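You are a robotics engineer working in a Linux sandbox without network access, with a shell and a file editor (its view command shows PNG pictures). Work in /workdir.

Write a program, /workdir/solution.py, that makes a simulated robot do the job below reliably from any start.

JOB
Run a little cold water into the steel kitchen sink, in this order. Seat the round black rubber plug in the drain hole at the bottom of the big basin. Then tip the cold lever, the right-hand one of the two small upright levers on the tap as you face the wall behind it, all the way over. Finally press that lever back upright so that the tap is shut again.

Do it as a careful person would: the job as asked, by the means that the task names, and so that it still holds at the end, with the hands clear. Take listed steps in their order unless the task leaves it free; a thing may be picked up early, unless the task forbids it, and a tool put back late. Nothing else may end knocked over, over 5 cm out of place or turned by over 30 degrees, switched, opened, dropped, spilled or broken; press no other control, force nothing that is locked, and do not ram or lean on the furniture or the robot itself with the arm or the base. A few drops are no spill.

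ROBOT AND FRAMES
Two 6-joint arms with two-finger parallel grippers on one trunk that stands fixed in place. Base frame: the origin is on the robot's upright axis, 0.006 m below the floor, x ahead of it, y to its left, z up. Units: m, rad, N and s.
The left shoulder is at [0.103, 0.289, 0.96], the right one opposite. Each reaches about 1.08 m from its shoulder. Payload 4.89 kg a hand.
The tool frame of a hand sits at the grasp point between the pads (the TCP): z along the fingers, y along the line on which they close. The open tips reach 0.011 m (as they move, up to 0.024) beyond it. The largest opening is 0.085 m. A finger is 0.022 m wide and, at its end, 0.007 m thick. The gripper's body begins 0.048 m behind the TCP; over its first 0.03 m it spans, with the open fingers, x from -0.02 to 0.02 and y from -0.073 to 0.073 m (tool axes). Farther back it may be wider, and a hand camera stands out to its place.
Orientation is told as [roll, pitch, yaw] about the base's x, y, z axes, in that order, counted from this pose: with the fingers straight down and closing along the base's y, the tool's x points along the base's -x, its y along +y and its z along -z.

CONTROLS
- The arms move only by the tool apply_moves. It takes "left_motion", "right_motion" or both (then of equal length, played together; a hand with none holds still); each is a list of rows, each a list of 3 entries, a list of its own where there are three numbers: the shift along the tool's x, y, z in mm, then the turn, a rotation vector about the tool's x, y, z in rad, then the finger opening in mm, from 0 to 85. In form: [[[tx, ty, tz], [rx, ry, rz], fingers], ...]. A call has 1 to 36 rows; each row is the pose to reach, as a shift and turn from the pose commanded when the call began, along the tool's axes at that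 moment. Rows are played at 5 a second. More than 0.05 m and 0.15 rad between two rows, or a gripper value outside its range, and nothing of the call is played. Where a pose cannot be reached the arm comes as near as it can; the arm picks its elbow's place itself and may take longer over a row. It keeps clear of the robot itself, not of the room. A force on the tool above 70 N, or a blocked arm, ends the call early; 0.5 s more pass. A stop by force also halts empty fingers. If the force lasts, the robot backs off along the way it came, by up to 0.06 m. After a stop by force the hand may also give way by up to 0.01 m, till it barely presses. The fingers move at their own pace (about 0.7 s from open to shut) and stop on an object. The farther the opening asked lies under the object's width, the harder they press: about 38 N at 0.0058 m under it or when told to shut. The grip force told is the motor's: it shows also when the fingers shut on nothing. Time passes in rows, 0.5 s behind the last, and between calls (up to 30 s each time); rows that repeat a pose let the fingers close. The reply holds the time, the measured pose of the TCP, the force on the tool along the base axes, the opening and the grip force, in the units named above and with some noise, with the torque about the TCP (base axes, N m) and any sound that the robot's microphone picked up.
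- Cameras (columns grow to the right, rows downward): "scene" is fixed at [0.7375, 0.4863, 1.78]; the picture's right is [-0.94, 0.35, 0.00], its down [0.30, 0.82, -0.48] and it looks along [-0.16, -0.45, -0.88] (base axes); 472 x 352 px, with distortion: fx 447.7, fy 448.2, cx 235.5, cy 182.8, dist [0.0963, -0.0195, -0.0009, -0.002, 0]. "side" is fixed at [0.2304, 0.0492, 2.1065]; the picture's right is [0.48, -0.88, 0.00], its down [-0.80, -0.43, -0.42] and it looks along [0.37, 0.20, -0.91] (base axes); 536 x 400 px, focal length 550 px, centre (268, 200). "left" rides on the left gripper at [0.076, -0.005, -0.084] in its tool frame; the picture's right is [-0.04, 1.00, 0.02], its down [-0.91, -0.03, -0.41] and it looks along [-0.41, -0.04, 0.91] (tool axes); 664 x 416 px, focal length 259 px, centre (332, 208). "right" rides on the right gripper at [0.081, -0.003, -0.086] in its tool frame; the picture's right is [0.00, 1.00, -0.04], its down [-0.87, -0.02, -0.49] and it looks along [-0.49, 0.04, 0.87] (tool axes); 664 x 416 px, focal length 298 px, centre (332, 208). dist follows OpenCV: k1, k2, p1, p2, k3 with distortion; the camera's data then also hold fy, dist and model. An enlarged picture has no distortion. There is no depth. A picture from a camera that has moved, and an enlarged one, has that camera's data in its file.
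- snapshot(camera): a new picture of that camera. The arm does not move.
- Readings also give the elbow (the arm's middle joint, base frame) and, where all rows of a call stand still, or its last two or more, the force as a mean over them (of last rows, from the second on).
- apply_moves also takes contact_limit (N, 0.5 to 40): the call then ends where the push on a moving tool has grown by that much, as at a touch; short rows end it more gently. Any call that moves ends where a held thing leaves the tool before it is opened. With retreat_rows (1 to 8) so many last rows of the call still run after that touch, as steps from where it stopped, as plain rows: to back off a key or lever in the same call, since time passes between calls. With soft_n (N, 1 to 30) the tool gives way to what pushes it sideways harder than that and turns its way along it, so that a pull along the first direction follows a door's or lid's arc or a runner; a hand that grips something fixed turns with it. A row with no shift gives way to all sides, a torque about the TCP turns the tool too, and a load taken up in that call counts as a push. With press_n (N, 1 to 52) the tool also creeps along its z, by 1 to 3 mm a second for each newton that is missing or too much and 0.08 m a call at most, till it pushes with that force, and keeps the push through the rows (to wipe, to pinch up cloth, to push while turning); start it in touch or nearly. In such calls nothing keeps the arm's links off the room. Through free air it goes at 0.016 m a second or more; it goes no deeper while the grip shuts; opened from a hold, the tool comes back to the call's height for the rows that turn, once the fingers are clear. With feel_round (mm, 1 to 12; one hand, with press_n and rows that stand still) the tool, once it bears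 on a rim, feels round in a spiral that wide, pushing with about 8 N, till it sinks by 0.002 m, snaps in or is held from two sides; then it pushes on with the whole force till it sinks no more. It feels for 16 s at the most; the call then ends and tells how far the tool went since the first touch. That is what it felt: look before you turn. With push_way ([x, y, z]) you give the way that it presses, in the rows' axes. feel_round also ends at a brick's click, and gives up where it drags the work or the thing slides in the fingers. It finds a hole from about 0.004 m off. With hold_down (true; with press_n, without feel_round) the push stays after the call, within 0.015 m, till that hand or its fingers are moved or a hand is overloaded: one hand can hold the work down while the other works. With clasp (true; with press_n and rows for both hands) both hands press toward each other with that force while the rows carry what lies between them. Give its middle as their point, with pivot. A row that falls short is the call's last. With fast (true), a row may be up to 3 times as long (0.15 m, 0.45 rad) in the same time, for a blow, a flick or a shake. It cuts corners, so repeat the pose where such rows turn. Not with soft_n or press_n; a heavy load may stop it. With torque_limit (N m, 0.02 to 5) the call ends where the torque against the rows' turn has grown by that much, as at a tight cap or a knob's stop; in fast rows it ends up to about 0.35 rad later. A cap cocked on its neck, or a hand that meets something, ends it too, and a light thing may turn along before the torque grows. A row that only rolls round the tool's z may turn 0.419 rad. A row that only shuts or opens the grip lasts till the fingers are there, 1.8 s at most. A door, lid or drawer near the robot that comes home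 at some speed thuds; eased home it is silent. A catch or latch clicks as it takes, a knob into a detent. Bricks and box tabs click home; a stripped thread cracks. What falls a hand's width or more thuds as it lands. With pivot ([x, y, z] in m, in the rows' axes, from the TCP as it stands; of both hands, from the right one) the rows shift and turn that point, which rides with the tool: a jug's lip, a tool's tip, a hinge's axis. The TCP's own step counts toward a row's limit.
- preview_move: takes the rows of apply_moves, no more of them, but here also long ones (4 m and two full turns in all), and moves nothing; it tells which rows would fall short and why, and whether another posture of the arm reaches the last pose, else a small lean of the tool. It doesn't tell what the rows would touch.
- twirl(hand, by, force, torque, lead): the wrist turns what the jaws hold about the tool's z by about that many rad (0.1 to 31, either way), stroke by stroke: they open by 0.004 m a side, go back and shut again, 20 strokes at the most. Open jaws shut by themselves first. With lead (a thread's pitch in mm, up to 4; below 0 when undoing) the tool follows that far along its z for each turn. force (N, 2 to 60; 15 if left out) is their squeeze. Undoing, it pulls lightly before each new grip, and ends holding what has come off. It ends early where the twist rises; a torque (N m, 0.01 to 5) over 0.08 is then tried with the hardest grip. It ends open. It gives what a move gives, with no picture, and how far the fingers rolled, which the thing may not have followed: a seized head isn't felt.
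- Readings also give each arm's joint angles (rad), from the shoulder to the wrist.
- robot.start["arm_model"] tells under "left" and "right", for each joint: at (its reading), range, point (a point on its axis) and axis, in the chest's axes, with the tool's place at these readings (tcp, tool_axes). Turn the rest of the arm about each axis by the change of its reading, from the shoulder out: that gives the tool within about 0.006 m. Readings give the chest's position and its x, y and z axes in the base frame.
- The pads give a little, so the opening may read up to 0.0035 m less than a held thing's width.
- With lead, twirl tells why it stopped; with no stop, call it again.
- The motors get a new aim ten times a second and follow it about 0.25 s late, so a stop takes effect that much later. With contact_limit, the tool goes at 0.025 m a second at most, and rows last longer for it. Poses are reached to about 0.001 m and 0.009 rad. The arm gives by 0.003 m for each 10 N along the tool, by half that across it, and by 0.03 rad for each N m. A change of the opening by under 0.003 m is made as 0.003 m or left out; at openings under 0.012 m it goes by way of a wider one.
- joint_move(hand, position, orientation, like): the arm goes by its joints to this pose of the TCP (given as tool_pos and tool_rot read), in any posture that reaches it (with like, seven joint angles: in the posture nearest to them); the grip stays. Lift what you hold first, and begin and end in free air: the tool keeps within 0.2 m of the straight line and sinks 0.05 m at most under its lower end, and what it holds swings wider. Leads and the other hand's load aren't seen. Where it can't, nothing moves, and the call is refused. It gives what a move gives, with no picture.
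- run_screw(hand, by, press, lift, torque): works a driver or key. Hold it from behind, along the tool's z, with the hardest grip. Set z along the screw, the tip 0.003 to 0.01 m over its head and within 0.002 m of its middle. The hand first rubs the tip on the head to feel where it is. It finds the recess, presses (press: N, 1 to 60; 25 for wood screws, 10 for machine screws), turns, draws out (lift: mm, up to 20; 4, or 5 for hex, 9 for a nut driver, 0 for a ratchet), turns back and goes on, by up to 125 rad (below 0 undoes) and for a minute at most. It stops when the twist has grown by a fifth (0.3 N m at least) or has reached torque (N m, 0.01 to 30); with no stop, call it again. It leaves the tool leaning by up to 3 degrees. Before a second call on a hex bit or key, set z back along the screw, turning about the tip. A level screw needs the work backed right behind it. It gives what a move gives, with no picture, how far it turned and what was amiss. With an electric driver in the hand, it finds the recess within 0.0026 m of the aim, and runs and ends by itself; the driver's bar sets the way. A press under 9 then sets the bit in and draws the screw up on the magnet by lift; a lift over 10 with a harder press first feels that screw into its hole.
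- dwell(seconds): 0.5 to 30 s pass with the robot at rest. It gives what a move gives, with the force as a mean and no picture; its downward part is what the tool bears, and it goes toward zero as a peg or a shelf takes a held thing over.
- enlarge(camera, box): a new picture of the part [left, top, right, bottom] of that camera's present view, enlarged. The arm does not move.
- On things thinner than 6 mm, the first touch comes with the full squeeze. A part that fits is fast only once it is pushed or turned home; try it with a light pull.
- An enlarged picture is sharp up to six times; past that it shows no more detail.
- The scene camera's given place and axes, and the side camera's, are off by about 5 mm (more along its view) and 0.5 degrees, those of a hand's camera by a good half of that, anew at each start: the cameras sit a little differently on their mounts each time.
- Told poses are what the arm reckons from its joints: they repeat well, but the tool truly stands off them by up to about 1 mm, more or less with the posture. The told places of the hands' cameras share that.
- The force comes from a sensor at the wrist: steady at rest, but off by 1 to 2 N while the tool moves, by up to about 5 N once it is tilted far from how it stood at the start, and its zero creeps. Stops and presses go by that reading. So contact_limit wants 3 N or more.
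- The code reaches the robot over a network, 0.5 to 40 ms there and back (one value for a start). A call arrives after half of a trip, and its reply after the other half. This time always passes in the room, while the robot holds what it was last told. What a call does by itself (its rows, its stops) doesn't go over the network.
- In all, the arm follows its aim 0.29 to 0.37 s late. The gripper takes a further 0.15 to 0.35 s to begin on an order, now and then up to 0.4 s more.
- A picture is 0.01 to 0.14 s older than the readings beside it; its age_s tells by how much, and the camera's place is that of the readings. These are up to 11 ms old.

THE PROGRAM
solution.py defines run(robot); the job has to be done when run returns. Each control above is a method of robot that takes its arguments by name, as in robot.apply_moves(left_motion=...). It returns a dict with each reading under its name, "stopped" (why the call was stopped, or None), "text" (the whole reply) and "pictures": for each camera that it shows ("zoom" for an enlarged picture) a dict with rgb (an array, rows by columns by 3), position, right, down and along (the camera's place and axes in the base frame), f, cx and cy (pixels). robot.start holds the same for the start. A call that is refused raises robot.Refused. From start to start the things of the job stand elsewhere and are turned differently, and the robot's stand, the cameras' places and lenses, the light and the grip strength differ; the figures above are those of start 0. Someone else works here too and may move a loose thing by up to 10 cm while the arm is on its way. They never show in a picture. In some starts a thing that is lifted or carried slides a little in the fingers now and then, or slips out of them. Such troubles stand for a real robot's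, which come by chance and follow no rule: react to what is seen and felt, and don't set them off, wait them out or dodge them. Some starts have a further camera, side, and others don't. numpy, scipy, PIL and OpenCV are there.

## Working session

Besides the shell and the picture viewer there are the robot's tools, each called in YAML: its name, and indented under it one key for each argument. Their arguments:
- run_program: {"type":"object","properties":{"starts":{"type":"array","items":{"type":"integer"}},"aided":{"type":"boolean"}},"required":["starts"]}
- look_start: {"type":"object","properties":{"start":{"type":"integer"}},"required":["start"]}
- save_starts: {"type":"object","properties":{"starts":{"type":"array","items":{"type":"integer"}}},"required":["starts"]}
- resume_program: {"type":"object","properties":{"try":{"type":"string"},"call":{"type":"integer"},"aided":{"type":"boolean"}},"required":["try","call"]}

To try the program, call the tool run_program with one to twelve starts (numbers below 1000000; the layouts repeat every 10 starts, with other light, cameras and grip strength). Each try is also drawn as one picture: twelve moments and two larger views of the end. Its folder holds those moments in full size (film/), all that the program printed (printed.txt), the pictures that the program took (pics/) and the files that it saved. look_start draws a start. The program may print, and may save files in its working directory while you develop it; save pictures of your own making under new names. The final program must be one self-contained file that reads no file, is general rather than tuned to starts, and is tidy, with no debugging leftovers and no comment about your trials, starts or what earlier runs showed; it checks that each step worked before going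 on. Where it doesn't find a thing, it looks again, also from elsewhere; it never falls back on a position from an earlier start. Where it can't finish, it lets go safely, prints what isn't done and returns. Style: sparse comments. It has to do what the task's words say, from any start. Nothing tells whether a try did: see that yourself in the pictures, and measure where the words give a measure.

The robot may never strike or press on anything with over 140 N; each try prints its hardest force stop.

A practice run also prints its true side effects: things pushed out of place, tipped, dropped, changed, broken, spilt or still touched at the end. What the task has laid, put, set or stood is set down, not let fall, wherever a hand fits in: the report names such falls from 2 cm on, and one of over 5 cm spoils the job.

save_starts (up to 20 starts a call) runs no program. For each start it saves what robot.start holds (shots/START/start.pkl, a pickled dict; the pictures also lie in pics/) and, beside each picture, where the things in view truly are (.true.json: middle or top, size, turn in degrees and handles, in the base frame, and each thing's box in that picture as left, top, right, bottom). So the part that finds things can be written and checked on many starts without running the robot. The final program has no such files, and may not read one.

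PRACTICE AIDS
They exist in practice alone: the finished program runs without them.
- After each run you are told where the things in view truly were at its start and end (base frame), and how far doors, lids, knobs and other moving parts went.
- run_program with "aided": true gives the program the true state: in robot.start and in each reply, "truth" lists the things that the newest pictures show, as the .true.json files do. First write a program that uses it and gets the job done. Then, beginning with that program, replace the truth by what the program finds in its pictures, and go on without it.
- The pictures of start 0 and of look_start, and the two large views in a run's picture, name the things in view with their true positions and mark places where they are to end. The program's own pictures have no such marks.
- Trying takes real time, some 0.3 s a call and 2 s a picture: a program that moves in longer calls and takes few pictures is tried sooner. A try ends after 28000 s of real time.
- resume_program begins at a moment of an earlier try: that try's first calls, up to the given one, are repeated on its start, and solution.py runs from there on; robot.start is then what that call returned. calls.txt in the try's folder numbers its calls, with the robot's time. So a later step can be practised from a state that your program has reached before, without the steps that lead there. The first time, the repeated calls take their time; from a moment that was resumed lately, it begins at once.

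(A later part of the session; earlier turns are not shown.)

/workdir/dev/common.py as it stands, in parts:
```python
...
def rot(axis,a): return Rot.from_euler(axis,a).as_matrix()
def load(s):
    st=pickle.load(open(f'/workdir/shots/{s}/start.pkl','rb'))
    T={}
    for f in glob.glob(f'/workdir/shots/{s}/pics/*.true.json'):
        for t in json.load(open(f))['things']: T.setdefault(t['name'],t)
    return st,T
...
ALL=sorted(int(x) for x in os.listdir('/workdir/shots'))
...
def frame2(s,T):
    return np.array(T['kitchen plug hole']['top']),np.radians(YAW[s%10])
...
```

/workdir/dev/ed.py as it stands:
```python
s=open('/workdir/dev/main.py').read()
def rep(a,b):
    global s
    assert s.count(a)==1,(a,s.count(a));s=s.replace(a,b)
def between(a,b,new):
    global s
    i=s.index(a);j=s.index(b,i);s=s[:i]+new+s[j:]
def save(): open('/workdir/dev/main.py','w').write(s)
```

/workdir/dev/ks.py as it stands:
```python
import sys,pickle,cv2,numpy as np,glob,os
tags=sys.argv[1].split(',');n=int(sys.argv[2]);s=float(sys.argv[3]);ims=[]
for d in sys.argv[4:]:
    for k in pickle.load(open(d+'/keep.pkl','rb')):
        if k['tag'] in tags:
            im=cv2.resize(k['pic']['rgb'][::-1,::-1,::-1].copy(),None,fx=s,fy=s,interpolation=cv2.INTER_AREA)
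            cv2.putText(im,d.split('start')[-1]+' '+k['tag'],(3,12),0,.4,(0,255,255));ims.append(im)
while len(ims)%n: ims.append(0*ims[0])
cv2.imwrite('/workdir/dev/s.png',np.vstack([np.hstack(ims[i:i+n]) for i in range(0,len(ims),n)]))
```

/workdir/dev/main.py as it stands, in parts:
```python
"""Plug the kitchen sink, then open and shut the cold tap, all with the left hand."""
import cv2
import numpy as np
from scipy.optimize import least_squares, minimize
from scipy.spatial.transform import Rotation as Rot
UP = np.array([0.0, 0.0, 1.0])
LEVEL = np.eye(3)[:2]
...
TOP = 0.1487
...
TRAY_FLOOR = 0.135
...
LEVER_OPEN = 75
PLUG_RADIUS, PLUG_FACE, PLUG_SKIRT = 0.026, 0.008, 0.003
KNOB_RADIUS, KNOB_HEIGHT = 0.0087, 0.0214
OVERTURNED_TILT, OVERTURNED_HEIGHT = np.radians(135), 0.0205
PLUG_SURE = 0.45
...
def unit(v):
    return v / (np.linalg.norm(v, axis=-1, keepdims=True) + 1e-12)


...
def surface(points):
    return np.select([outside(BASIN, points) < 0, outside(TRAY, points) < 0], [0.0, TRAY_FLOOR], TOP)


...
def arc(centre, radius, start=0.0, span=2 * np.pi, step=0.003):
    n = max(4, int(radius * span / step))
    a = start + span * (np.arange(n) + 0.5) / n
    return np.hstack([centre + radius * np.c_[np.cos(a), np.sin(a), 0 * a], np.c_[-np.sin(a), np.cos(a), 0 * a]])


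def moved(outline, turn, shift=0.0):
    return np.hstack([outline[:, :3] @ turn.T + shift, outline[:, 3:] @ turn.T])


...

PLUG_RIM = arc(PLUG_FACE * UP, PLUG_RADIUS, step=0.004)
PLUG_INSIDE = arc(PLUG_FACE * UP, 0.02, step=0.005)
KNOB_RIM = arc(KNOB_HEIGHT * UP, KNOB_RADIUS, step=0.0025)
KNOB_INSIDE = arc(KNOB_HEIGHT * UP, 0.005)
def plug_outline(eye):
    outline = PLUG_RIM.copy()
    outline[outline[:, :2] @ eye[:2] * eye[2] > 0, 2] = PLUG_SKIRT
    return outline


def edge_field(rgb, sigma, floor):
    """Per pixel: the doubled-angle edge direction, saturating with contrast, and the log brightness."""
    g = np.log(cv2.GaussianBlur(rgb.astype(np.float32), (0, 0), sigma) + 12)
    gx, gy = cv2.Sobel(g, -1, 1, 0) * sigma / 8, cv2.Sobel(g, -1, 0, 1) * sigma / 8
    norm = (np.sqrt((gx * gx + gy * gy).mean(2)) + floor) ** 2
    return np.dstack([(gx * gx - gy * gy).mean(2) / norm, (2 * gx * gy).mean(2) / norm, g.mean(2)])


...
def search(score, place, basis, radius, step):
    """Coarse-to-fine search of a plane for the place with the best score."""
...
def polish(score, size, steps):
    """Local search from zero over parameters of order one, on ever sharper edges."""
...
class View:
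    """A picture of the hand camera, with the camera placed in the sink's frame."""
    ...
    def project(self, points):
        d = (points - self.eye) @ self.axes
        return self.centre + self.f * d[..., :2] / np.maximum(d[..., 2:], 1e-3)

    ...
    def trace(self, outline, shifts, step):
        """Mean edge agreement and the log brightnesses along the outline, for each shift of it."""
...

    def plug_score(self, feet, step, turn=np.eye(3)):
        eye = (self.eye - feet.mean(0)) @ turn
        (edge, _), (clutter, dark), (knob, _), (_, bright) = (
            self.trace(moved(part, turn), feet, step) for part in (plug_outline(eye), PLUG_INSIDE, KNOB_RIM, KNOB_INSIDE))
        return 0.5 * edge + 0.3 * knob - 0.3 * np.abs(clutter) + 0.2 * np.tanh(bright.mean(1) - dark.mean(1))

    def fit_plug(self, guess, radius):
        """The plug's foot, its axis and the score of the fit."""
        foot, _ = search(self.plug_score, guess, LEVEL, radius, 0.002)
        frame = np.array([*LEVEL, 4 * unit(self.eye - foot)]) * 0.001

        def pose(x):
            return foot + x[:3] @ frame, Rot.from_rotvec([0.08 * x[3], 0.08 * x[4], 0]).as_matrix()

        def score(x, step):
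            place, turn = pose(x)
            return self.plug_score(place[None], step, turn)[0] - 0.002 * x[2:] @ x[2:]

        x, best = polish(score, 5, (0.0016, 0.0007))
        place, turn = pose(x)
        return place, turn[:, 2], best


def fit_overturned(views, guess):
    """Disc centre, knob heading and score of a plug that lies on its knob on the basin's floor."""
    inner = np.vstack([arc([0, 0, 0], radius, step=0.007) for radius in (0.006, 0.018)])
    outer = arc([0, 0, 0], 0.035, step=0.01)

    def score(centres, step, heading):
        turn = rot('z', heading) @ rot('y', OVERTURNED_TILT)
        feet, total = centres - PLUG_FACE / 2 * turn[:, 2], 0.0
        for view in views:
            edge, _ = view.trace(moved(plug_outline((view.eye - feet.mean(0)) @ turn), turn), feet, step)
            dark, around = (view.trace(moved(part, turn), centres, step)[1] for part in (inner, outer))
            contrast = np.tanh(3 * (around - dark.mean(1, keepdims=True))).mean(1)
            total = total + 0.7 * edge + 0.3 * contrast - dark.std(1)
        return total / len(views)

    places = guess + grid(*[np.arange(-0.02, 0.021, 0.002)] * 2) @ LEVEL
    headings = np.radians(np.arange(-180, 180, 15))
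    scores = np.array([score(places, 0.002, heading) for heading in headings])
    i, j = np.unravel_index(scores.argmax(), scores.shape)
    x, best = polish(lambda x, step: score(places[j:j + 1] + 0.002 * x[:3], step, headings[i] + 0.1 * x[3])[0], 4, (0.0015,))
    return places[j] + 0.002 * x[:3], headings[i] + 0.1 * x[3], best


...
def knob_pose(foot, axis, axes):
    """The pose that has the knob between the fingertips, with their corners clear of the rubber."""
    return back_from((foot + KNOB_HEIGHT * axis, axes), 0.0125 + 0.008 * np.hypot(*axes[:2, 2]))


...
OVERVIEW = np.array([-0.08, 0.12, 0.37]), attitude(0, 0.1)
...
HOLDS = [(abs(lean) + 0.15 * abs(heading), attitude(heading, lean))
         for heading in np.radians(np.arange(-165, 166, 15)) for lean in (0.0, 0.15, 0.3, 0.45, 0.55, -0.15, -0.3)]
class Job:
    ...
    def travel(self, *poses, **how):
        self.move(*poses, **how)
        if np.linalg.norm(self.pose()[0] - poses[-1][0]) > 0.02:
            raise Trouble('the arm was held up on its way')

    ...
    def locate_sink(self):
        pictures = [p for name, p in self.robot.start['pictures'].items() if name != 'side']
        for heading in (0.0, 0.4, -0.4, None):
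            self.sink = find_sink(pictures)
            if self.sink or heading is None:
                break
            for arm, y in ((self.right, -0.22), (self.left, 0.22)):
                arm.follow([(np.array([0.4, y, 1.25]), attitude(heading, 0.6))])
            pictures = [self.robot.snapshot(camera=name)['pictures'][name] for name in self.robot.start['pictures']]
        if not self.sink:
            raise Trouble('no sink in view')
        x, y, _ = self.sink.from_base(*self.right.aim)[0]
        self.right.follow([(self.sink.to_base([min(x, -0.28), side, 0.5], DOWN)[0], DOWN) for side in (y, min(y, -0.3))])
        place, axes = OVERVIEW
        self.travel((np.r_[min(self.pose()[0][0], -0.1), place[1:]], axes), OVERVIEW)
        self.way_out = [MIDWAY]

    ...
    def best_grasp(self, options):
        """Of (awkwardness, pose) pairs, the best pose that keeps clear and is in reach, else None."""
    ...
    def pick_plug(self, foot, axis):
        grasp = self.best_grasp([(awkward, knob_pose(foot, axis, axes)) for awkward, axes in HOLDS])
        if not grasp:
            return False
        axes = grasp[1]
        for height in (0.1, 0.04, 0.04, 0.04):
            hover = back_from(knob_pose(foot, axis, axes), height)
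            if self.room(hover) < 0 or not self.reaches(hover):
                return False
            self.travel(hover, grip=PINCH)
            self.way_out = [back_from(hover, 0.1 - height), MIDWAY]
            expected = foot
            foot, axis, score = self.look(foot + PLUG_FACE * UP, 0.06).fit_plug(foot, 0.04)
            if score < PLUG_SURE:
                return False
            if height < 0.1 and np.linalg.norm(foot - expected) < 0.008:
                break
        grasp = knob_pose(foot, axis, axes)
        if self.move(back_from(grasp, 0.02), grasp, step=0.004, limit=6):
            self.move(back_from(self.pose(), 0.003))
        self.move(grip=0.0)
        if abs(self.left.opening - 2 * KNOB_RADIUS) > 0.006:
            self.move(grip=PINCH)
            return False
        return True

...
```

```bash
cd /workdir/dev && cat > t6.py <<'P'
from common import *
import matplotlib
P
python t6.py 2>&1 | tail -1
cat > t6.py <<'P'
from common import *
np.set_printoptions(suppress=True,precision=2,linewidth=200)
rows=[]
for s in ALL:
    st,T=load(s)
    if 'kitchen plug hole' not in T: continue
    h,th=frame2(s,T);S=rot('z',th)
    l,r=np.array(st['left_tool_pos']),np.array(st['right_tool_pos'])
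    rows.append(np.r_[s,h[:2],l,(l-h)@S,r,(r-h)@S,np.abs(st['left_tool_rot']).max(),np.abs(st['right_tool_rot']).max()])
R=np.array(rows);np.save('starts.npy',R)
print(R.min(0));print(R.max(0))
odd=R[(R[:,2]>0.15)|(R[:,3]<0.3)|(R[:,15]>.05)|(R[:,16]>.05)]
for r in odd[np.argsort(odd[:,2])]: print(r)
P
python t6.py
```

```text
ModuleNotFoundError: No module named 'matplotlib'
[ 0.    0.58 -0.21  0.14  0.09  1.12 -0.49 -0.33  0.37  0.37 -0.36  1.12 -0.46 -0.78  0.37  0.    0.  ]
[216.     0.86   0.81   0.64   0.8    1.24   0.04   0.45   0.48   0.56   0.07   1.24  -0.08   0.01   0.48   0.01   0.  ]
[ 6.    0.66  0.22  0.44  0.4   1.18 -0.19  0.2   0.44  0.39 -0.01  1.19 -0.3  -0.19  0.44  0.    0.  ]
[16.    0.66  0.22  0.54  0.5   1.13 -0.09  0.29  0.38  0.47 -0.    1.14 -0.21 -0.2   0.39  0.    0.  ]
[56.    0.66  0.22  0.49  0.46  1.2  -0.14  0.26  0.45  0.39  0.02  1.19 -0.29 -0.16  0.45  0.    0.  ]
[26.    0.66  0.22  0.34  0.44  1.18 -0.29  0.26  0.43  0.47  0.03  1.15 -0.21 -0.16  0.4   0.    0.  ]
[106.     0.66   0.22   0.47   0.52   1.21  -0.16   0.32   0.47   0.47  -0.01   1.14  -0.21  -0.2    0.39   0.     0.  ]
[96.    0.66  0.22  0.45  0.45  1.19 -0.18  0.25  0.43  0.47 -0.    1.16 -0.21 -0.2   0.4   0.    0.  ]
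[126.     0.66   0.22   0.35   0.44   1.16  -0.28   0.25   0.41   0.39   0.     1.19  -0.29  -0.18   0.45   0.     0.  ]
[116.     0.66   0.22   0.48   0.45   1.15  -0.15   0.25   0.4    0.39  -0.01   1.2   -0.3   -0.19   0.45   0.     0.  ]
[136.     0.66   0.22   0.5    0.53   1.22  -0.12   0.33   0.47   0.47   0.06   1.15  -0.21  -0.14   0.4    0.     0.  ]
[146.     0.66   0.22   0.5    0.46   1.19  -0.13   0.26   0.44   0.47  -0.03   1.16  -0.21  -0.22   0.41   0.     0.  ]
[156.     0.66   0.22   0.44   0.43   1.17  -0.19   0.24   0.41   0.39   0.03   1.22  -0.29  -0.15   0.47   0.     0.  ]
[196.     0.66   0.22   0.53   0.47   1.2   -0.1    0.26   0.44   0.39   0.04   1.19  -0.29  -0.14   0.43   0.     0.  ]
[216.     0.66   0.22   0.44   0.53   1.15  -0.18   0.34   0.4    0.47   0.04   1.13  -0.21  -0.15   0.38   0.     0.  ]
[206.     0.66   0.22   0.41   0.38   1.23  -0.23   0.19   0.48   0.39   0.     1.23  -0.29  -0.18   0.47   0.     0.  ]
[77.    0.86  0.28  0.5   0.53  1.14 -0.36  0.23  0.39  0.39 -0.04  1.19 -0.46 -0.34  0.44  0.    0.  ]
[47.    0.86  0.28  0.54  0.56  1.19 -0.33  0.27  0.43  0.47 -0.03  1.15 -0.37 -0.32  0.4   0.    0.  ]
[167.     0.86   0.28   0.58   0.48   1.19  -0.28   0.19   0.45   0.39   0.03   1.22  -0.46  -0.27   0.47   0.01   0.  ]
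[177.     0.86   0.28   0.37   0.42   1.24  -0.49   0.12   0.48   0.39  -0.     1.23  -0.46  -0.3    0.47   0.     0.  ]
[157.     0.86   0.28   0.46   0.4    1.24  -0.4    0.1    0.48   0.39  -0.02   1.23  -0.46  -0.31   0.48   0.     0.  ]
[147.     0.86   0.28   0.56   0.51   1.15  -0.31   0.22   0.4    0.39   0.01   1.22  -0.46  -0.29   0.47   0.     0.  ]
[67.    0.86  0.28  0.42  0.37  1.21 -0.44  0.08  0.47  0.39  0.    1.18 -0.46 -0.29  0.44  0.    0.  ]
[57.    0.86  0.28  0.54  0.45  1.17 -0.33  0.16  0.41  0.47  0.02  1.17 -0.37 -0.27  0.41  0.    0.  ]
[137.     0.86   0.28   0.48   0.55   1.17  -0.39   0.26   0.42   0.47   0.04   1.13  -0.37  -0.26   0.38   0.     0.  ]
[127.     0.86   0.28   0.53   0.57   1.2   -0.34   0.27   0.44   0.39  -0.03   1.19  -0.46  -0.33   0.43   0.     0.  ]
[187.     0.86   0.28   0.42   0.37   1.22  -0.44   0.07   0.48   0.39  -0.02   1.21  -0.46  -0.32   0.47   0.     0.  ]
[ 7.    0.86  0.28  0.5   0.46  1.14 -0.36  0.16  0.4   0.47 -0.06  1.18 -0.37 -0.35  0.43  0.    0.  ]
[17.    0.86  0.28  0.49  0.57  1.14 -0.38  0.28  0.39  0.39  0.03  1.22 -0.46 -0.27  0.47  0.    0.  ]
[176.     0.8    0.28   0.51   0.58   1.14  -0.25   0.33   0.39   0.47   0.01   1.13  -0.36  -0.23   0.38   0.     0.  ]
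[139.     0.58   0.41   0.15   0.79   1.16  -0.45   0.36   0.41   0.38   0.05   1.22  -0.18  -0.37   0.47   0.     0.  ]
[89.    0.58  0.41  0.16  0.8   1.23 -0.44  0.37  0.47  0.39  0.04  1.13 -0.18 -0.38  0.38  0.    0.  ]
[125.     0.77   0.46   0.48   0.58   1.16  -0.29   0.12   0.41   0.38   0.07   1.16  -0.38  -0.39   0.41   0.     0.  ]
[84.    0.74  0.48  0.43  0.49  1.17 -0.31 -0.02  0.42  0.39  0.02  1.19 -0.32 -0.49  0.44  0.    0.  ]
[65.    0.62  0.61  0.14  0.78  1.18 -0.48  0.17  0.42  0.39  0.03  1.21 -0.23 -0.59  0.45  0.    0.  ]
[46.    0.59  0.81  0.33  0.45  1.15 -0.29 -0.33  0.4   0.39  0.    1.24 -0.29 -0.78  0.48  0.    0.  ]
```

```bash
cd /workdir/dev && cat d2.py; grep -l "out of reach" ../runs/019*/log.txt; grep -h "out of reach" ../runs/019*/log.txt | cut -c1-220; python ks.py find_plug,pick_plug 4 0.55 ../runs/019_start72 ../runs/019_start75
```

```text
import main as m,pickle,glob,sys
from main import *
np.set_printoptions(suppress=True,precision=1,linewidth=190)
def runs(pat):
    for d in sorted(sum([glob.glob('../runs/'+p) for p in pat],[])):
        try: K=pickle.load(open(d+'/keep.pkl','rb'))
        except Exception: continue
        T=K[-1]['T']
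        if not T: continue
        hole=np.array(T['kitchen plug hole']['top']);piv=np.array(T['cold tap lever']['pivot'])
        st=np.r_[hole,np.arctan2(*(piv-hole)[[1,0]])-np.arctan2(.153,.2299),np.zeros(6)]
        for k in K:
            v=k['v']=View(k['pic'],k['axes'],st);c=np.array([332,208])
            if k['tag']=='survey': k['tag']='over' if v.f<400 else 'drain' if np.linalg.norm(v.project(np.zeros(3))-c)<150 else 'tap'
        yield d[8:],K,st
def fit3(v,O,rad):
    sh,_=search(lambda s,st:v.trace(O,s,st)[0],np.zeros(3),v.axes.T[:2],rad,.0015)
    fr=np.array([*v.axes.T[:2]*.001,(O[:,:3].mean(0)+sh-v.eye)*.02]);x=np.zeros(3)
    for step in(.0012,.0005):
        r=minimize(lambda x:-v.trace(O,(sh+x@fr)[None],step)[0][0],x,method='Nelder-Mead',options=dict(initial_simplex=x+.6*np.eye(4,3),xatol=.02,fatol=.001));x=r.x
    return sh+x@fr,-r.fun
def truecal(K,st,scale=None):
    obs=[]
    for k in K:
        if k['tag']=='drain':
            v=k['v'].place(st);p,sc=fit3(v,drain_outline(),.015);obs.append((v,(p-v.eye)@v.axes,sc))
    def f(x):
        o=[]
        for v,q,_ in obs:
            d=-v.place(x[:10]).eye@v.axes;n=np.linalg.norm(d)
            o+=[*(unit(d)-unit(q))[:2]*n/.0004,(n*x[10]/np.linalg.norm(q)-1)/.003]
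        return np.r_[o,(x[:10]-st)/([.0005]*3+[.001]+[.003]*3+[.005]*3),(x[10]-1)/(scale or .03)]
    r=least_squares(f,np.r_[st,1],x_scale=.003)
    for k in K:k['v'].place(r.x[:10])
    return r.x,r.fun[:12],[round(o[2],2) for o in obs]
if __name__=='__main__':
    for d,K,st in runs(sys.argv[1:]):
        x,res,sc=truecal(K,st);print(d,1000*(x-np.r_[st,1]),res,*sc)
../runs/019_start89/log.txt
  4.0 locate_sink l [-0.4355  0.2191  0.4114] F [-0.2, 0.4, -0.1] 0.0851  ['left hand out of reach, approached as far as the arm can: row 5 (row 5: the arm would meet']
```

View /workdir/dev/s.png

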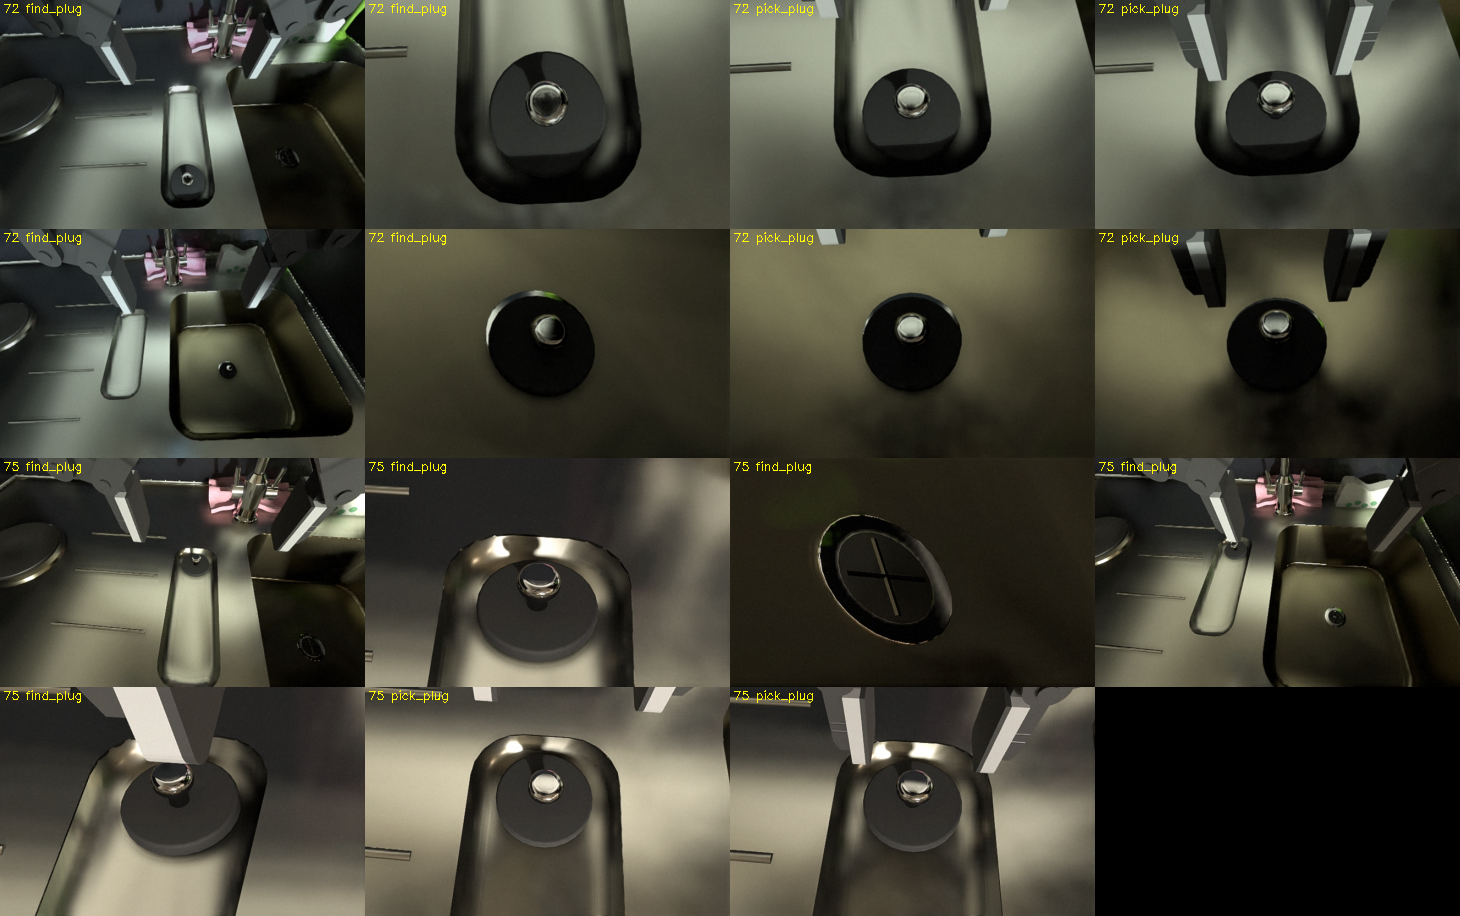

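```bash
cd /workdir/dev && cat > d5.py <<'P'
from d2 import *
np.set_printoptions(suppress=True,precision=1,linewidth=190)
data=[]
for d in sorted(glob.glob('../runs/01[3-9]*')+glob.glob('../runs/02*')):
    try: K=pickle.load(open(d+'/keep.pkl','rb'))
    except Exception: continue
    for i,k in enumerate(K):
        if k['tag'] in('pick_plug','find_plug') and k['pic']['f']>330 and 'sink plug' in k['T']:
            t=k['T']['sink plug'];st=k['state'];B=rot('z',-st[3])
            knob=B@(np.array(t['handles'][0])-st[:3]);c=B@(np.array(t['centre'])-st[:3])
            v=View(k['pic'],k['axes'],st)
            if t['tilt']<25 and np.linalg.norm(v.project(c)-[332,208])<110: data.append((d[8:],i,k['tag'],v,knob,c,t['tilt']))
def fit(self,guess,radius,wz,wt):
    foot,_=search(self.plug_score,guess,LEVEL,radius,0.002)
    frame=np.array([*LEVEL,4*unit(self.eye-foot)])*0.001
    def pose(x): return foot+x[:3]@frame,Rot.from_rotvec([0.08*x[3],0.08*x[4],0]).as_matrix()
    def score(x,step):
        place,turn=pose(x)
        return self.plug_score(place[None],step,turn)[0]-wz*x[2]**2-wt*x[3:]@x[3:]
    x,best=polish(score,5,(0.0016,0.0007));place,turn=pose(x)
    return place,turn[:,2],best
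if __name__=='__main__':
    print(len(data),[ (d[0],d[1],d[6],(1000*d[5]).round()) for d in data if d[6]>1 and d[2]=='pick_plug'])
    for wz,wt in((.002,.002),(.01,.01),(.03,.03),(.1,.03),(.03,.1),(1,1)):
        E=[];S=[]
        for name,i,tag,v,knob,c,tilt in data:
            g=np.r_[c[:2],surface(c)]
            p,a,s=fit(v,g,0.016,wz,wt);E.append(1000*(p+KNOB_HEIGHT*a-knob));S.append(s)
        E=np.array(E);S=np.array(S)
        for tag in('pick_plug','find_plug'):
            m=np.array([d[2]==tag and d[6]<=1 for d in data])
            print(wz,wt,tag,m.sum(),'mean',E[m].mean(0),'sd',E[m].std(0),'max',np.abs(E[m]).max(0),'score',np.sort(100*S[m])[:4])
        m=np.array([d[6]>1 for d in data]);print('   tilted',*E[m],100*S[m])
P
python d5.py
```

```text
175 []
0.002 0.002 pick_plug 114 mean [ 0.7 -0.4 -0.7] sd [1.4 0.9 1.8] max [3.8 2.8 5.6] score [43.4 45.5 47.5 48.1]
0.002 0.002 find_plug 61 mean [-0.5 -0.   0.5] sd [2.2 1.2 2.7] max [4.8 3.7 6.7] score [42.9 45.9 49.5 49.9]
   tilted []
0.01 0.01 pick_plug 114 mean [ 0.6 -0.4 -0.5] sd [1.2 0.8 1.5] max [3.4 2.7 3.7] score [44.  45.9 46.6 47.6]
0.01 0.01 find_plug 61 mean [-0.4 -0.1  0.3] sd [1.6 1.1 1.7] max [4.3 3.3 4.4] score [44.9 45.7 48.5 48.7]
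   tilted []
0.03 0.03 pick_plug 114 mean [ 0.4 -0.2 -0.4] sd [1.1 0.8 1.3] max [3.1 2.1 3. ] score [41.7 43.3 43.8 46.4]
0.03 0.03 find_plug 61 mean [-0.3 -0.2  0. ] sd [1.3 0.8 1.2] max [3.3 2.5 4.3] score [47.2 47.2 47.4 49.7]
   tilted []
0.1 0.03 pick_plug 114 mean [ 0.2 -0.2  0. ] sd [1.1 0.9 0.9] max [3.6 2.  1.9] score [40.1 42.6 45.3 45.4]
0.1 0.03 find_plug 61 mean [-0.4 -0.2  0.2] sd [1.1 0.7 0.8] max [2.5 2.1 1.6] score [45.8 47.  47.8 49.2]
   tilted []
0.03 0.1 pick_plug 114 mean [ 0.1 -0.2 -0.7] sd [1.1 0.8 1.4] max [3.4 2.4 3. ] score [39.2 43.5 43.7 44.2]
0.03 0.1 find_plug 61 mean [-0.5 -0.  -0.2] sd [1.1 0.8 1.2] max [3.4 2.3 4.5] score [45.2 46.6 46.6 47.6]
   tilted []
1 1 pick_plug 114 mean [-0.6  0.   0.5] sd [1.  0.9 0.8] max [2.6 2.9 1.8] score [37.8 39.4 40.3 43.3]
1 1 find_plug 61 mean [-1.  -0.1  0.5] sd [1.1 0.7 0.8] max [2.9 2.  1.9] score [42.  43.9 44.3 44.4]
   tilted []
```

```bash
cd /workdir/dev && cat > d6.py <<'P'
from d5 import *
R=[]
for name,i,tag,v,knob,c,tilt in data:
    g=np.r_[c[:2],surface(c)]
    p,a,s=fit(v,g,0.016,.1,.03);R.append((s,name,i,v,p,a,knob))
R.sort(key=lambda r:r[0])
ims=[]
for s,name,i,v,p,a,knob in R[:12]+R[-3:]:
    im=v.rgb[...,::-1].copy();turn=Rot.align_vectors([a],[UP])[0].as_matrix()
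    eye=(v.eye-p)@turn
    parts=[v.trace(moved(o,turn),p[None],.0007) for o in(plug_outline(eye),PLUG_INSIDE,KNOB_RIM,KNOB_INSIDE)]
    print(name,i,round(s,2),100*np.array([parts[0][0][0],parts[2][0][0],parts[1][0][0],np.tanh(parts[3][1].mean()-parts[1][1].mean())]),1000*(p+KNOB_HEIGHT*a-knob))
    im=(255*(im/255.)**.6).astype(np.uint8)
    for q in v.project(moved(np.vstack([plug_outline(eye),KNOB_RIM]),turn,p)[:,:3]): cv2.circle(im,tuple(q.round().astype(int).tolist()),1,(0,0,255),-1)
    c=v.project(p+.01*UP);im=cv2.getRectSubPix(im,(290,290),tuple(map(float,c)))[::-1,::-1].copy()
    cv2.putText(im,f'{name} {i} {s:.2f}',(3,12),0,.4,(0,255,255));ims.append(im)
cv2.imwrite('s.png',np.vstack([np.hstack(ims[i:i+5]) for i in(0,5,10)]))
P
python d6.py
```

```text
017_start35 16 0.4 [43.7 57.7 -3.4 30.4] [ 2.6 -0.4 -0.6]
018_start36 93 0.43 [32.7 37.5 -1.6 79.5] [ 0.6 -1.2 -0.6]
016_start35 19 0.45 [27.3 65.8  0.5 63.8] [-0.1 -1.6  0.5]
016_start35 20 0.45 [40.8 37.   0.8 77.7] [ 0.2  1.9 -0.7]
014_start35 7 0.46 [54.4 35.6 -1.1 44.3] [-1.7 -0.9  0.7]
015_start35 10 0.47 [57.1 34.7 -3.  47.1] [-2.  -0.8 -0.5]
017_start44 116 0.48 [56.  44.2  0.3 48.2] [ 0.4  1.5 -0.6]
017_start35 10 0.48 [59.2 35.1 -1.4 42.8] [-1.8 -0.8 -0. ]
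018_start36 92 0.49 [36.  57.5  1.5 73.3] [ 1.4 -1.7 -0.7]
016_start35 10 0.49 [57.6 37.2  0.1 48.4] [-1.7 -0.4 -0.2]
016_start35 16 0.5 [50.9 50.   4.4 61.4] [-0.2  1.  -0.7]
017_start35 7 0.51 [64.  39.2  0.1 36.9] [-1.5  0.2  0. ]
017_start30 19 0.81 [90.1 72.2  1.9 87.7] [ 1.1 -0.7  1.2]
017_start44 114 0.82 [87.7 81.   1.9 84.1] [ 0.5 -0.9  0.3]
014_start30 11 0.84 [88.3 77.9  0.2 97.5] [0.  0.5 0.5]
```

View /workdir/dev/s.png

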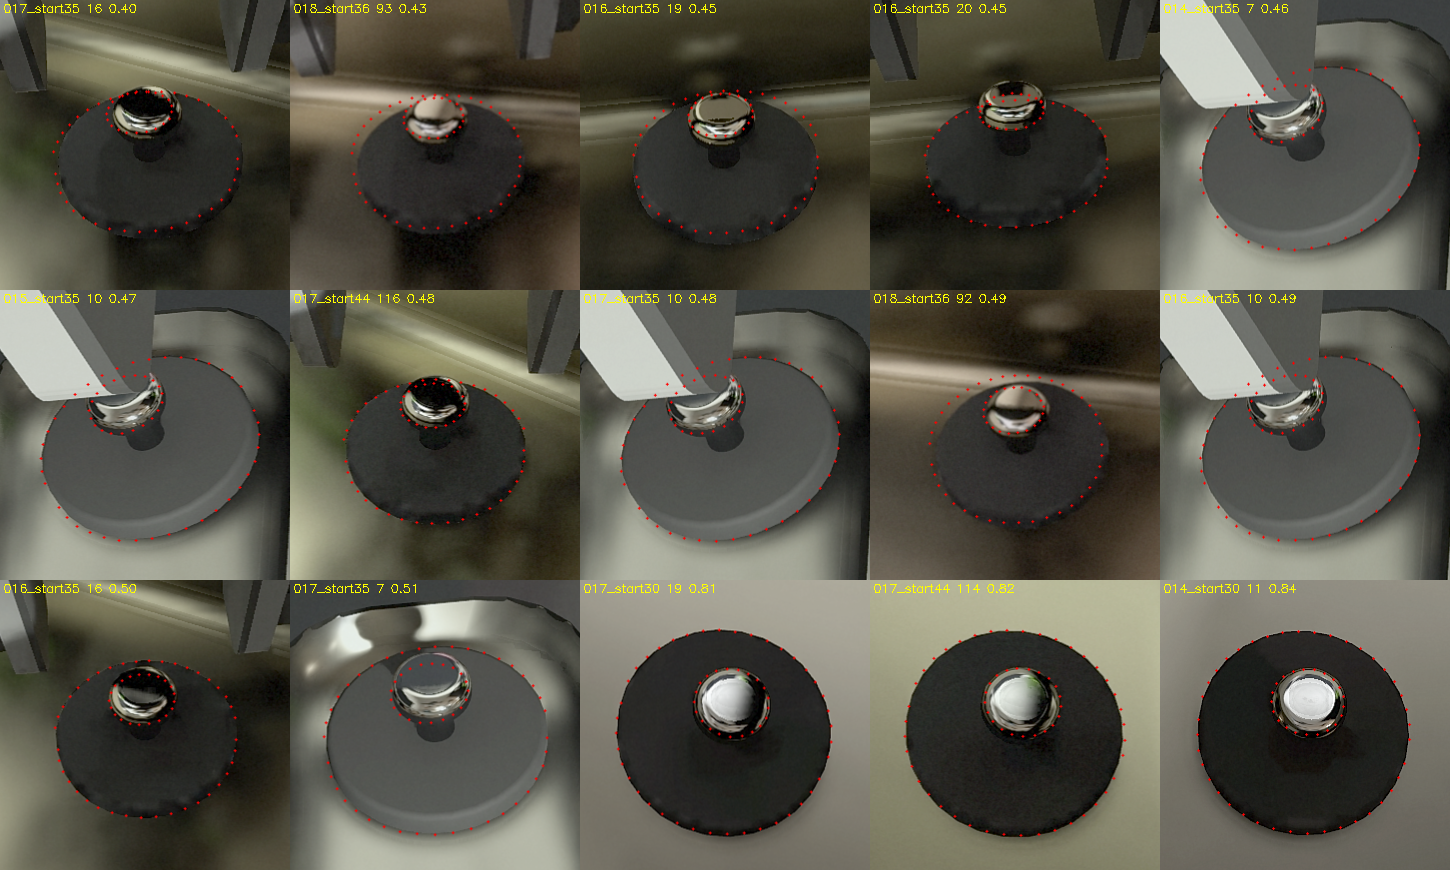

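```bash
cd /workdir/dev && nproc && cat > d7.py <<'P'
from d5 import *
import multiprocessing as mp
cv2.setNumThreads(1)
P0=dict(pr=.026,pz=.0055,ph=.0025,kr=.0087,kz=.0214,kh=.0,ki=.005,sharp=30)
U40=arc([0,0,0],1,step=2*np.pi/40.5);U22=arc([0,0,0],1,step=2*np.pi/22.5);U10=arc([0,0,0],1,step=2*np.pi/10.5)
def sil(U,r,z,h,eye,sharp):
    o=U.copy();o[:,2]=z-h*np.clip(sharp*(U[:,:2]@eye[:2])/eye[2],-1,1);o[:,:2]*=r;return o
def mk(P):
    def ps(self,feet,step,turn=np.eye(3)):
        eye=(self.eye-feet.mean(0))@turn
        (edge,_),(clutter,dark),(knob,_),(_,bright)=(self.trace(moved(part,turn),feet,step) for part in(sil(U40,P['pr'],P['pz'],P['ph'],eye,P['sharp']),PLUG_INSIDE,sil(U22,P['kr'],P['kz'],P['kh'],eye,P['sharp']),sil(U10,P['ki'],P['kz'],0,eye,1)))
        return .5*edge+.3*knob-.3*np.abs(clutter)+.2*np.tanh(bright.mean(1)-dark.mean(1))
    return ps
def ev(P,w=(.03,.03)):
    View.plug_score=mk(P);E=[];S=[]
    for name,i,tag,v,knob,c,tilt in data:
        p,a,s=fit(v,np.r_[c[:2],surface(c)],0.008,*w);E.append(1000*(p+KNOB_HEIGHT*a-knob));S.append(s)
        v.fields={k:f for k,f in v.fields.items() if False}
    E=np.array(E);S=100*np.array(S)
    return f'{S.mean():.1f} low {np.sort(S)[[0,2,8]]} mean {E.mean(0)} sd {E.std(0)} max {np.abs(E).max(0)}'
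if __name__=='__main__':
    base=dict(P0,**eval(sys.argv[1]));V=[{}]+eval(sys.argv[2])
    with mp.Pool(4) as pool:
        for v,r in zip(V,pool.map(ev,[dict(base,**v) for v in V])): print(v,r)
P
time python d7.py "{}" "[dict(kh=.0015),dict(kh=.0025),dict(kh=.002,sharp=3),dict(kh=.002,sharp=3,kz=.022),dict(kh=.002,sharp=3,kz=.0226),dict(kh=.002,sharp=3,pr=.0255),dict(kh=.002,sharp=3,ph=.0015),dict(kh=.002,sharp=3,kr=.009),dict(kh=.002,sharp=3,pz=.0045),dict(kh=.002,sharp=3,ki=.0065),dict(kh=.002,sharp=1.5)]"
```

```text
2
{} 65.4 low [42.  43.5 47.7] mean [ 0.1 -0.2 -0.2] sd [1.3 0.8 1.3] max [4.6 2.9 4.3]
{'kh': 0.0015} 66.6 low [41.8 47.9 49.8] mean [-0.  -0.1 -0.2] sd [1.1 0.8 1.3] max [3.2 2.6 4.6]
{'kh': 0.0025} 66.5 low [43.1 44.1 50.3] mean [-0.1 -0.  -0.5] sd [1.  0.7 1.3] max [3.2 2.8 3.3]
{'kh': 0.002, 'sharp': 3} 67.6 low [45.2 45.9 51.2] mean [-0.2 -0.1  0. ] sd [1.  0.8 1.2] max [3.2 2.5 3.4]
{'kh': 0.002, 'sharp': 3, 'kz': 0.022} 68.1 low [40.6 44.5 50.3] mean [-0.2 -0.1 -0.2] sd [1.  0.8 1.2] max [3.4 3.  4.3]
{'kh': 0.002, 'sharp': 3, 'kz': 0.0226} 68.7 low [45.8 47.3 52.3] mean [-0.3 -0.  -0.4] sd [1.  0.7 1.2] max [3.5 2.1 4.3]
{'kh': 0.002, 'sharp': 3, 'pr': 0.0255} 67.8 low [44.2 44.6 49.1] mean [-0.9  0.   1.5] sd [1.2 1.1 1.3] max [4.5 3.4 4.8]
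{'kh': 0.002, 'sharp': 3, 'ph': 0.0015} 67.8 low [41.7 44.2 50.5] mean [-0.4 -0.1  0.4] sd [1.1 1.  1.2] max [4.  4.2 2.9]
{'kh': 0.002, 'sharp': 3, 'kr': 0.009} 67.3 low [35.8 45.2 48.8] mean [-0.1  0.  -0.2] sd [1.  0.8 1.2] max [3.5 2.6 3.5]
{'kh': 0.002, 'sharp': 3, 'pz': 0.0045} 68.9 low [39.5 46.3 51.2] mean [-0.1 -0.   0.2] sd [1.  0.8 1.2] max [3.7 3.2 5.2]
{'kh': 0.002, 'sharp': 3, 'ki': 0.0065} 66.4 low [36.9 43.3 47. ] mean [-0.  -0.2  0. ] sd [0.9 0.8 1.3] max [2.6 2.6 3.8]
{'kh': 0.002, 'sharp': 1.5} 68.1 low [33.4 46.4 51.9] mean [-0.5 -0.   0.7] sd [1.  0.8 1.2] max [3.7 2.5 3.8]
real	2m48.660s
user	5m30.119s
sys	0m0.297s
```

```bash
cd /workdir/dev && time python d7.py "dict(kh=.002,sharp=2,kz=.0226,pz=.005)" "[dict(kz=.0232),dict(pz=.0042),dict(pz=.0042,kz=.022),dict(kr=.0084),dict(kh=.0028),dict(ph=.0032),dict(pr=.0258),dict(ki=.004),dict(ph=.002)]"
```

```text
{} 69.5 low [45.9 46.8 52.4] mean [-0.4 -0.   0.1] sd [0.9 0.7 1.2] max [3.2 2.3 4.7]
{'kz': 0.0232} 69.5 low [37.8 47.2 51.3] mean [-0.5  0.  -0.1] sd [0.9 0.7 1.2] max [3.7 2.5 3.4]
{'pz': 0.0042} 69.5 low [38.4 47.1 51. ] mean [-0.3  0.   0.3] sd [0.9 0.7 1.1] max [3.1 2.7 3.1]
{'pz': 0.0042, 'kz': 0.022} 69.9 low [46.8 47.  52.2] mean [-0.2  0.   0.4] sd [0.8 0.7 1.2] max [3.3 2.5 3.5]
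{'kr': 0.0084} 69.8 low [46.1 47.6 53.2] mean [-0.3 -0.   0.2] sd [0.8 0.8 1.2] max [3.6 2.1 3.2]
{'kh': 0.0028} 68.4 low [43.9 45.4 50.3] mean [-0.5  0.  -0. ] sd [0.9 0.7 1.2] max [3.7 2.1 4.6]
{'ph': 0.0032} 69.1 low [45.2 46.  51.7] mean [-0.1 -0.  -0.3] sd [0.8 0.7 1.2] max [2.6 2.3 3.3]
{'pr': 0.0258} 69.7 low [45.8 47.2 52.3] mean [-0.8  0.1  0.8] sd [0.9 0.8 1.2] max [4.  2.5 3.7]
{'ki': 0.004} 69.5 low [40.5 46.1 49.4] mean [-0.4 -0.   0.1] sd [0.8 0.8 1.1] max [2.7 2.2 2.8]
{'ph': 0.002} 69.4 low [40.7 46.3 51.4] mean [-0.6  0.1  0.4] sd [1.  0.8 1.2] max [4.2 2.7 3.4]
real	2m31.040s
user	4m53.629s
sys	0m0.496s
```

```bash
cd /workdir/dev && cp main.py main_v1.py && python - <<'P'
from ed import *
rep("""PLUG_RADIUS, PLUG_FACE, PLUG_SKIRT = 0.026, 0.008, 0.003
KNOB_RADIUS, KNOB_HEIGHT = 0.0087, 0.0214
""","""PLUG_RADIUS, PLUG_FACE = 0.026, 0.009
KNOB_RADIUS, KNOB_HEIGHT = 0.0085, 0.022
""")
between("PLUG_RIM = arc(","def edge_field",'''PLUG_RIM = arc(PLUG_FACE / 2 * UP, PLUG_RADIUS, step=0.004)
PLUG_INSIDE = arc(PLUG_FACE * UP, 0.02, step=0.005)
KNOB_RIM = arc(KNOB_HEIGHT * UP, KNOB_RADIUS, step=0.0024)
KNOB_INSIDE = arc(KNOB_HEIGHT * UP, 0.005)
LEANS = [rot('z', heading) @ rot('y', tilt) for tilt in (0.25, 0.5, 0.75) for heading in np.radians(np.arange(0, 360, 30))]


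def silhouette(circle, thickness, eye):
    """The outline of a round-edged disc, given the circle round its middle."""
    outline = circle.copy()
    outline[:, 2] -= thickness / 2 * np.clip(2 * unit(circle[:, :2]) @ eye[:2] / eye[2], -1, 1)
    return outline


''')
between("    def plug_score(","def fit_overturned",'''    def plug_score(self, feet, step, turn=np.eye(3)):
        eye = (self.eye - feet.mean(0)) @ turn
        parts = silhouette(PLUG_RIM, 0.005, eye), PLUG_INSIDE, silhouette(KNOB_RIM, 0.004, eye), KNOB_INSIDE
        (edge, _), (clutter, dark), (knob, _), (_, bright) = (self.trace(moved(part, turn), feet, step) for part in parts)
        return 0.5 * edge + 0.3 * knob - 0.3 * np.abs(clutter) + 0.2 * np.tanh(bright.mean(1) - dark.mean(1))

    def fit_plug(self, guess, radius):
        """The plug's foot, its axis and the score of the fit; it lies flat unless only a leaning one fits."""
        ground = np.r_[guess[:2], surface(guess)]
        flat = self.refine_plug(search(self.plug_score, ground, LEVEL, radius, 0.002)[0], np.eye(3), 0.03)
        if flat[2] > PLUG_SURE:
            return flat
        trials = [search(partial(self.plug_score, turn=turn), ground - PLUG_RADIUS * turn[2, 0] * UP, LEVEL, 0.03, 0.003)
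                  for turn in LEANS]
        k = np.argmax([score for _, score in trials])
        foot, axis, score = self.refine_plug(trials[k][0], LEANS[k], 0.003)
        return foot, axis, score - 0.05

    def refine_plug(self, foot, turn, stiffness):
        frame = np.array([*LEVEL, 4 * unit(self.eye - foot)]) * 0.001

        def pose(x):
            return foot + x[:3] @ frame, turn @ Rot.from_rotvec([0.08 * x[3], 0.08 * x[4], 0]).as_matrix()

        def score(x, step):
            place, axes = pose(x)
            return self.plug_score(place[None], step, axes)[0] - stiffness * x[2:] @ x[2:]

        x, best = polish(score, 5, (0.0016, 0.0007))
        place, axes = pose(x)
        return place, axes[:, 2], best


''')
rep("edge, _ = view.trace(moved(plug_outline((view.eye - feet.mean(0)) @ turn), turn), feet, step)",
    "edge, _ = view.trace(moved(silhouette(PLUG_RIM, 0.005, (view.eye - feet.mean(0)) @ turn), turn), feet, step)")
rep('''hand."""
import cv2''','''hand."""
from functools import partial

import cv2''')
rep("0.0125 + 0.008 * np.hypot(*axes[:2, 2]))","0.012 + 0.008 * np.linalg.norm(np.cross(axis, axes[:, 2])))")
rep("""        self.travel((np.r_[min(self.pose()[0][0], -0.1), place[1:]], axes), OVERVIEW)""",
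"""        self.travel((np.array([-0.1, max(self.pose()[0][1], place[1]), place[2]]), axes), OVERVIEW)""")
rep("""        grasp = self.best_grasp([(awkward, knob_pose(foot, axis, axes)) for awkward, axes in HOLDS])""",
"""        grasp = self.best_grasp([(awkward + (axis @ axes) ** 2 @ [2, 5, 0], knob_pose(foot, axis, axes))
                                 for awkward, axes in HOLDS])""")
save()
P
cat > d8.py <<'P'
from d2 import *
import time
np.set_printoptions(suppress=True,precision=2,linewidth=190)
cv2.setNumThreads(1)
def one(d):
    out=[]
    try: K=pickle.load(open(d+'/keep.pkl','rb'))
    except Exception: return out
    for i,k in enumerate(K):
        if k['tag'] in('pick_plug','find_plug','find_overturned') and k['pic']['f']>330 and 'sink plug' in k['T']:
            t=k['T']['sink plug'];st=k['state'];B=rot('z',-st[3])
            knob=B@(np.array(t['handles'][0])-st[:3]);c=B@(np.array(t['centre'])-st[:3])
            v=View(k['pic'],k['axes'],st);there=np.linalg.norm(v.project(c)-[332,208])<130
            ray=v.axes@np.r_[(np.array([332,208])-v.centre)/v.f,1]
            for z in(TOP,TRAY_FLOOR,0):
                g=v.eye+ray*(z+.008-v.eye[2])/ray[2]
                if surface(g)==z: break
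            t0=time.process_time();p,a,s=v.fit_plug(g,.016)
            out.append((d[8:],i,k['tag'],there,t['tilt'],round(s,2),round(np.degrees(np.arccos(a[2]))),round(1000*np.linalg.norm(p+KNOB_HEIGHT*a-knob),1),p,round(time.process_time()-t0,1)))
    return out
if __name__=='__main__':
    import multiprocessing as mp
    with mp.Pool(2) as pool: R=sum(pool.map(one,sorted(glob.glob('../runs/01[3-9]*')+glob.glob('../runs/02*'))),[])
    pickle.dump(R,open('R.pkl','wb'))
    print('true upright',len([r for r in R if r[3] and r[4]<10]));[print(*r) for r in sorted([r for r in R if r[3] and r[4]<10],key=lambda r:r[5])[:6]]
    print('leaning');[print(*r) for r in R if r[3] and 10<=r[4]<80]
    print('overturned',len([r for r in R if r[3] and r[4]>=80]));[print(*r) for r in sorted([r for r in R if r[3] and r[4]>=80],key=lambda r:-r[5])[:10]]
    print('false',len([r for r in R if not r[3]]));[print(*r) for r in sorted([r for r in R if not r[3]],key=lambda r:-r[5])[:10]]
P
time python d8.py
```

```text
true upright 175
017_start35 15 pick_plug True 0 0.38 42 20.3 [ 0.02 -0.1   0.02] 0.7
019_start79 7 find_plug True 0 0.42 15 7.5 [-0.08  0.26  0.14] 0.6
013_start2 10 pick_plug True 0 0.45 17 7.4 [-0.04  0.25  0.14] 0.7
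014_start35 7 find_plug True 0 0.45 2 2.8 [0.09 0.25 0.14] 0.2
015_start30 9 pick_plug True 0 0.46 17 5.5 [-0.05  0.25  0.14] 0.6
015_start35 10 find_plug True 0 0.46 2 2.0 [0.09 0.25 0.14] 0.2
leaning
018_start36 96 find_plug True 42 0.52 43 2.3 [0.01 0.14 0.02] 0.6
018_start36 102 find_plug True 42 0.53 43 1.8 [0.01 0.14 0.02] 0.5
018_start36 104 find_plug True 42 0.64 43 1.8 [0.01 0.14 0.02] 0.6
018_start36 107 find_overturned True 42 0.55 42 1.9 [0.01 0.14 0.02] 0.6
018_start36 108 find_overturned True 42 0.63 44 1.0 [0.01 0.14 0.02] 0.6
overturned 58
017_start44 49 find_overturned True 135 0.57 45 36.1 [-0.01 -0.04  0.02] 0.6
017_start44 106 find_overturned True 135 0.53 45 37.6 [ 0.01 -0.03  0.02] 0.6
017_start44 50 find_overturned True 135 0.51 45 35.7 [-0.01 -0.04  0.02] 0.6
017_start44 107 find_overturned True 135 0.51 45 36.4 [ 0.01 -0.03  0.02] 0.6
018_start65 62 find_overturned True 135 0.51 45 36.3 [ 0.02 -0.01  0.02] 0.6
018_start51 88 find_overturned True 135 0.5 46 36.2 [ 0.   -0.01  0.02] 0.5
018_start36 84 find_overturned True 135 0.49 45 31.6 [ 0.01 -0.01  0.01] 0.6
017_start44 68 find_overturned True 135 0.46 46 37.9 [-0.01 -0.01  0.02] 0.6
018_start51 42 find_overturned True 135 0.45 47 36.1 [0.01 0.05 0.02] 0.5
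017_start44 51 find_overturned True 135 0.44 46 36.0 [-0.01 -0.04  0.02] 0.6
false 148
013_start2 9 pick_plug False 0 0.67 3 22.3 [-0.06  0.25  0.13] 0.2
018_start36 82 find_plug False 135 0.54 44 139.7 [0.12 0.02 0.02] 0.6
018_start65 50 find_plug False 135 0.49 42 145.9 [ 0.13 -0.07  0.02] 0.5
018_start36 57 find_plug False 180 0.48 44 154.4 [0.12 0.03 0.02] 0.6
018_start51 67 find_plug False 135 0.48 41 209.3 [ 0.12 -0.07  0.02] 0.5
014_start35 19 find_plug False 135 0.42 39 270.0 [ 0.15 -0.01  0.17] 0.7
017_start44 25 find_plug False 135 0.42 39 253.3 [ 0.15 -0.03  0.17] 0.7
017_start44 57 find_plug False 135 0.42 39 249.5 [ 0.15 -0.03  0.17] 0.6
018_start36 42 find_plug False 180 0.42 44 162.0 [0.12 0.06 0.02] 0.5
018_start36 43 find_plug False 180 0.42 29 268.3 [ 0.13 -0.14  0.16] 0.6
real	1m34.572s
user	2m41.013s
sys	0m4.437s
```

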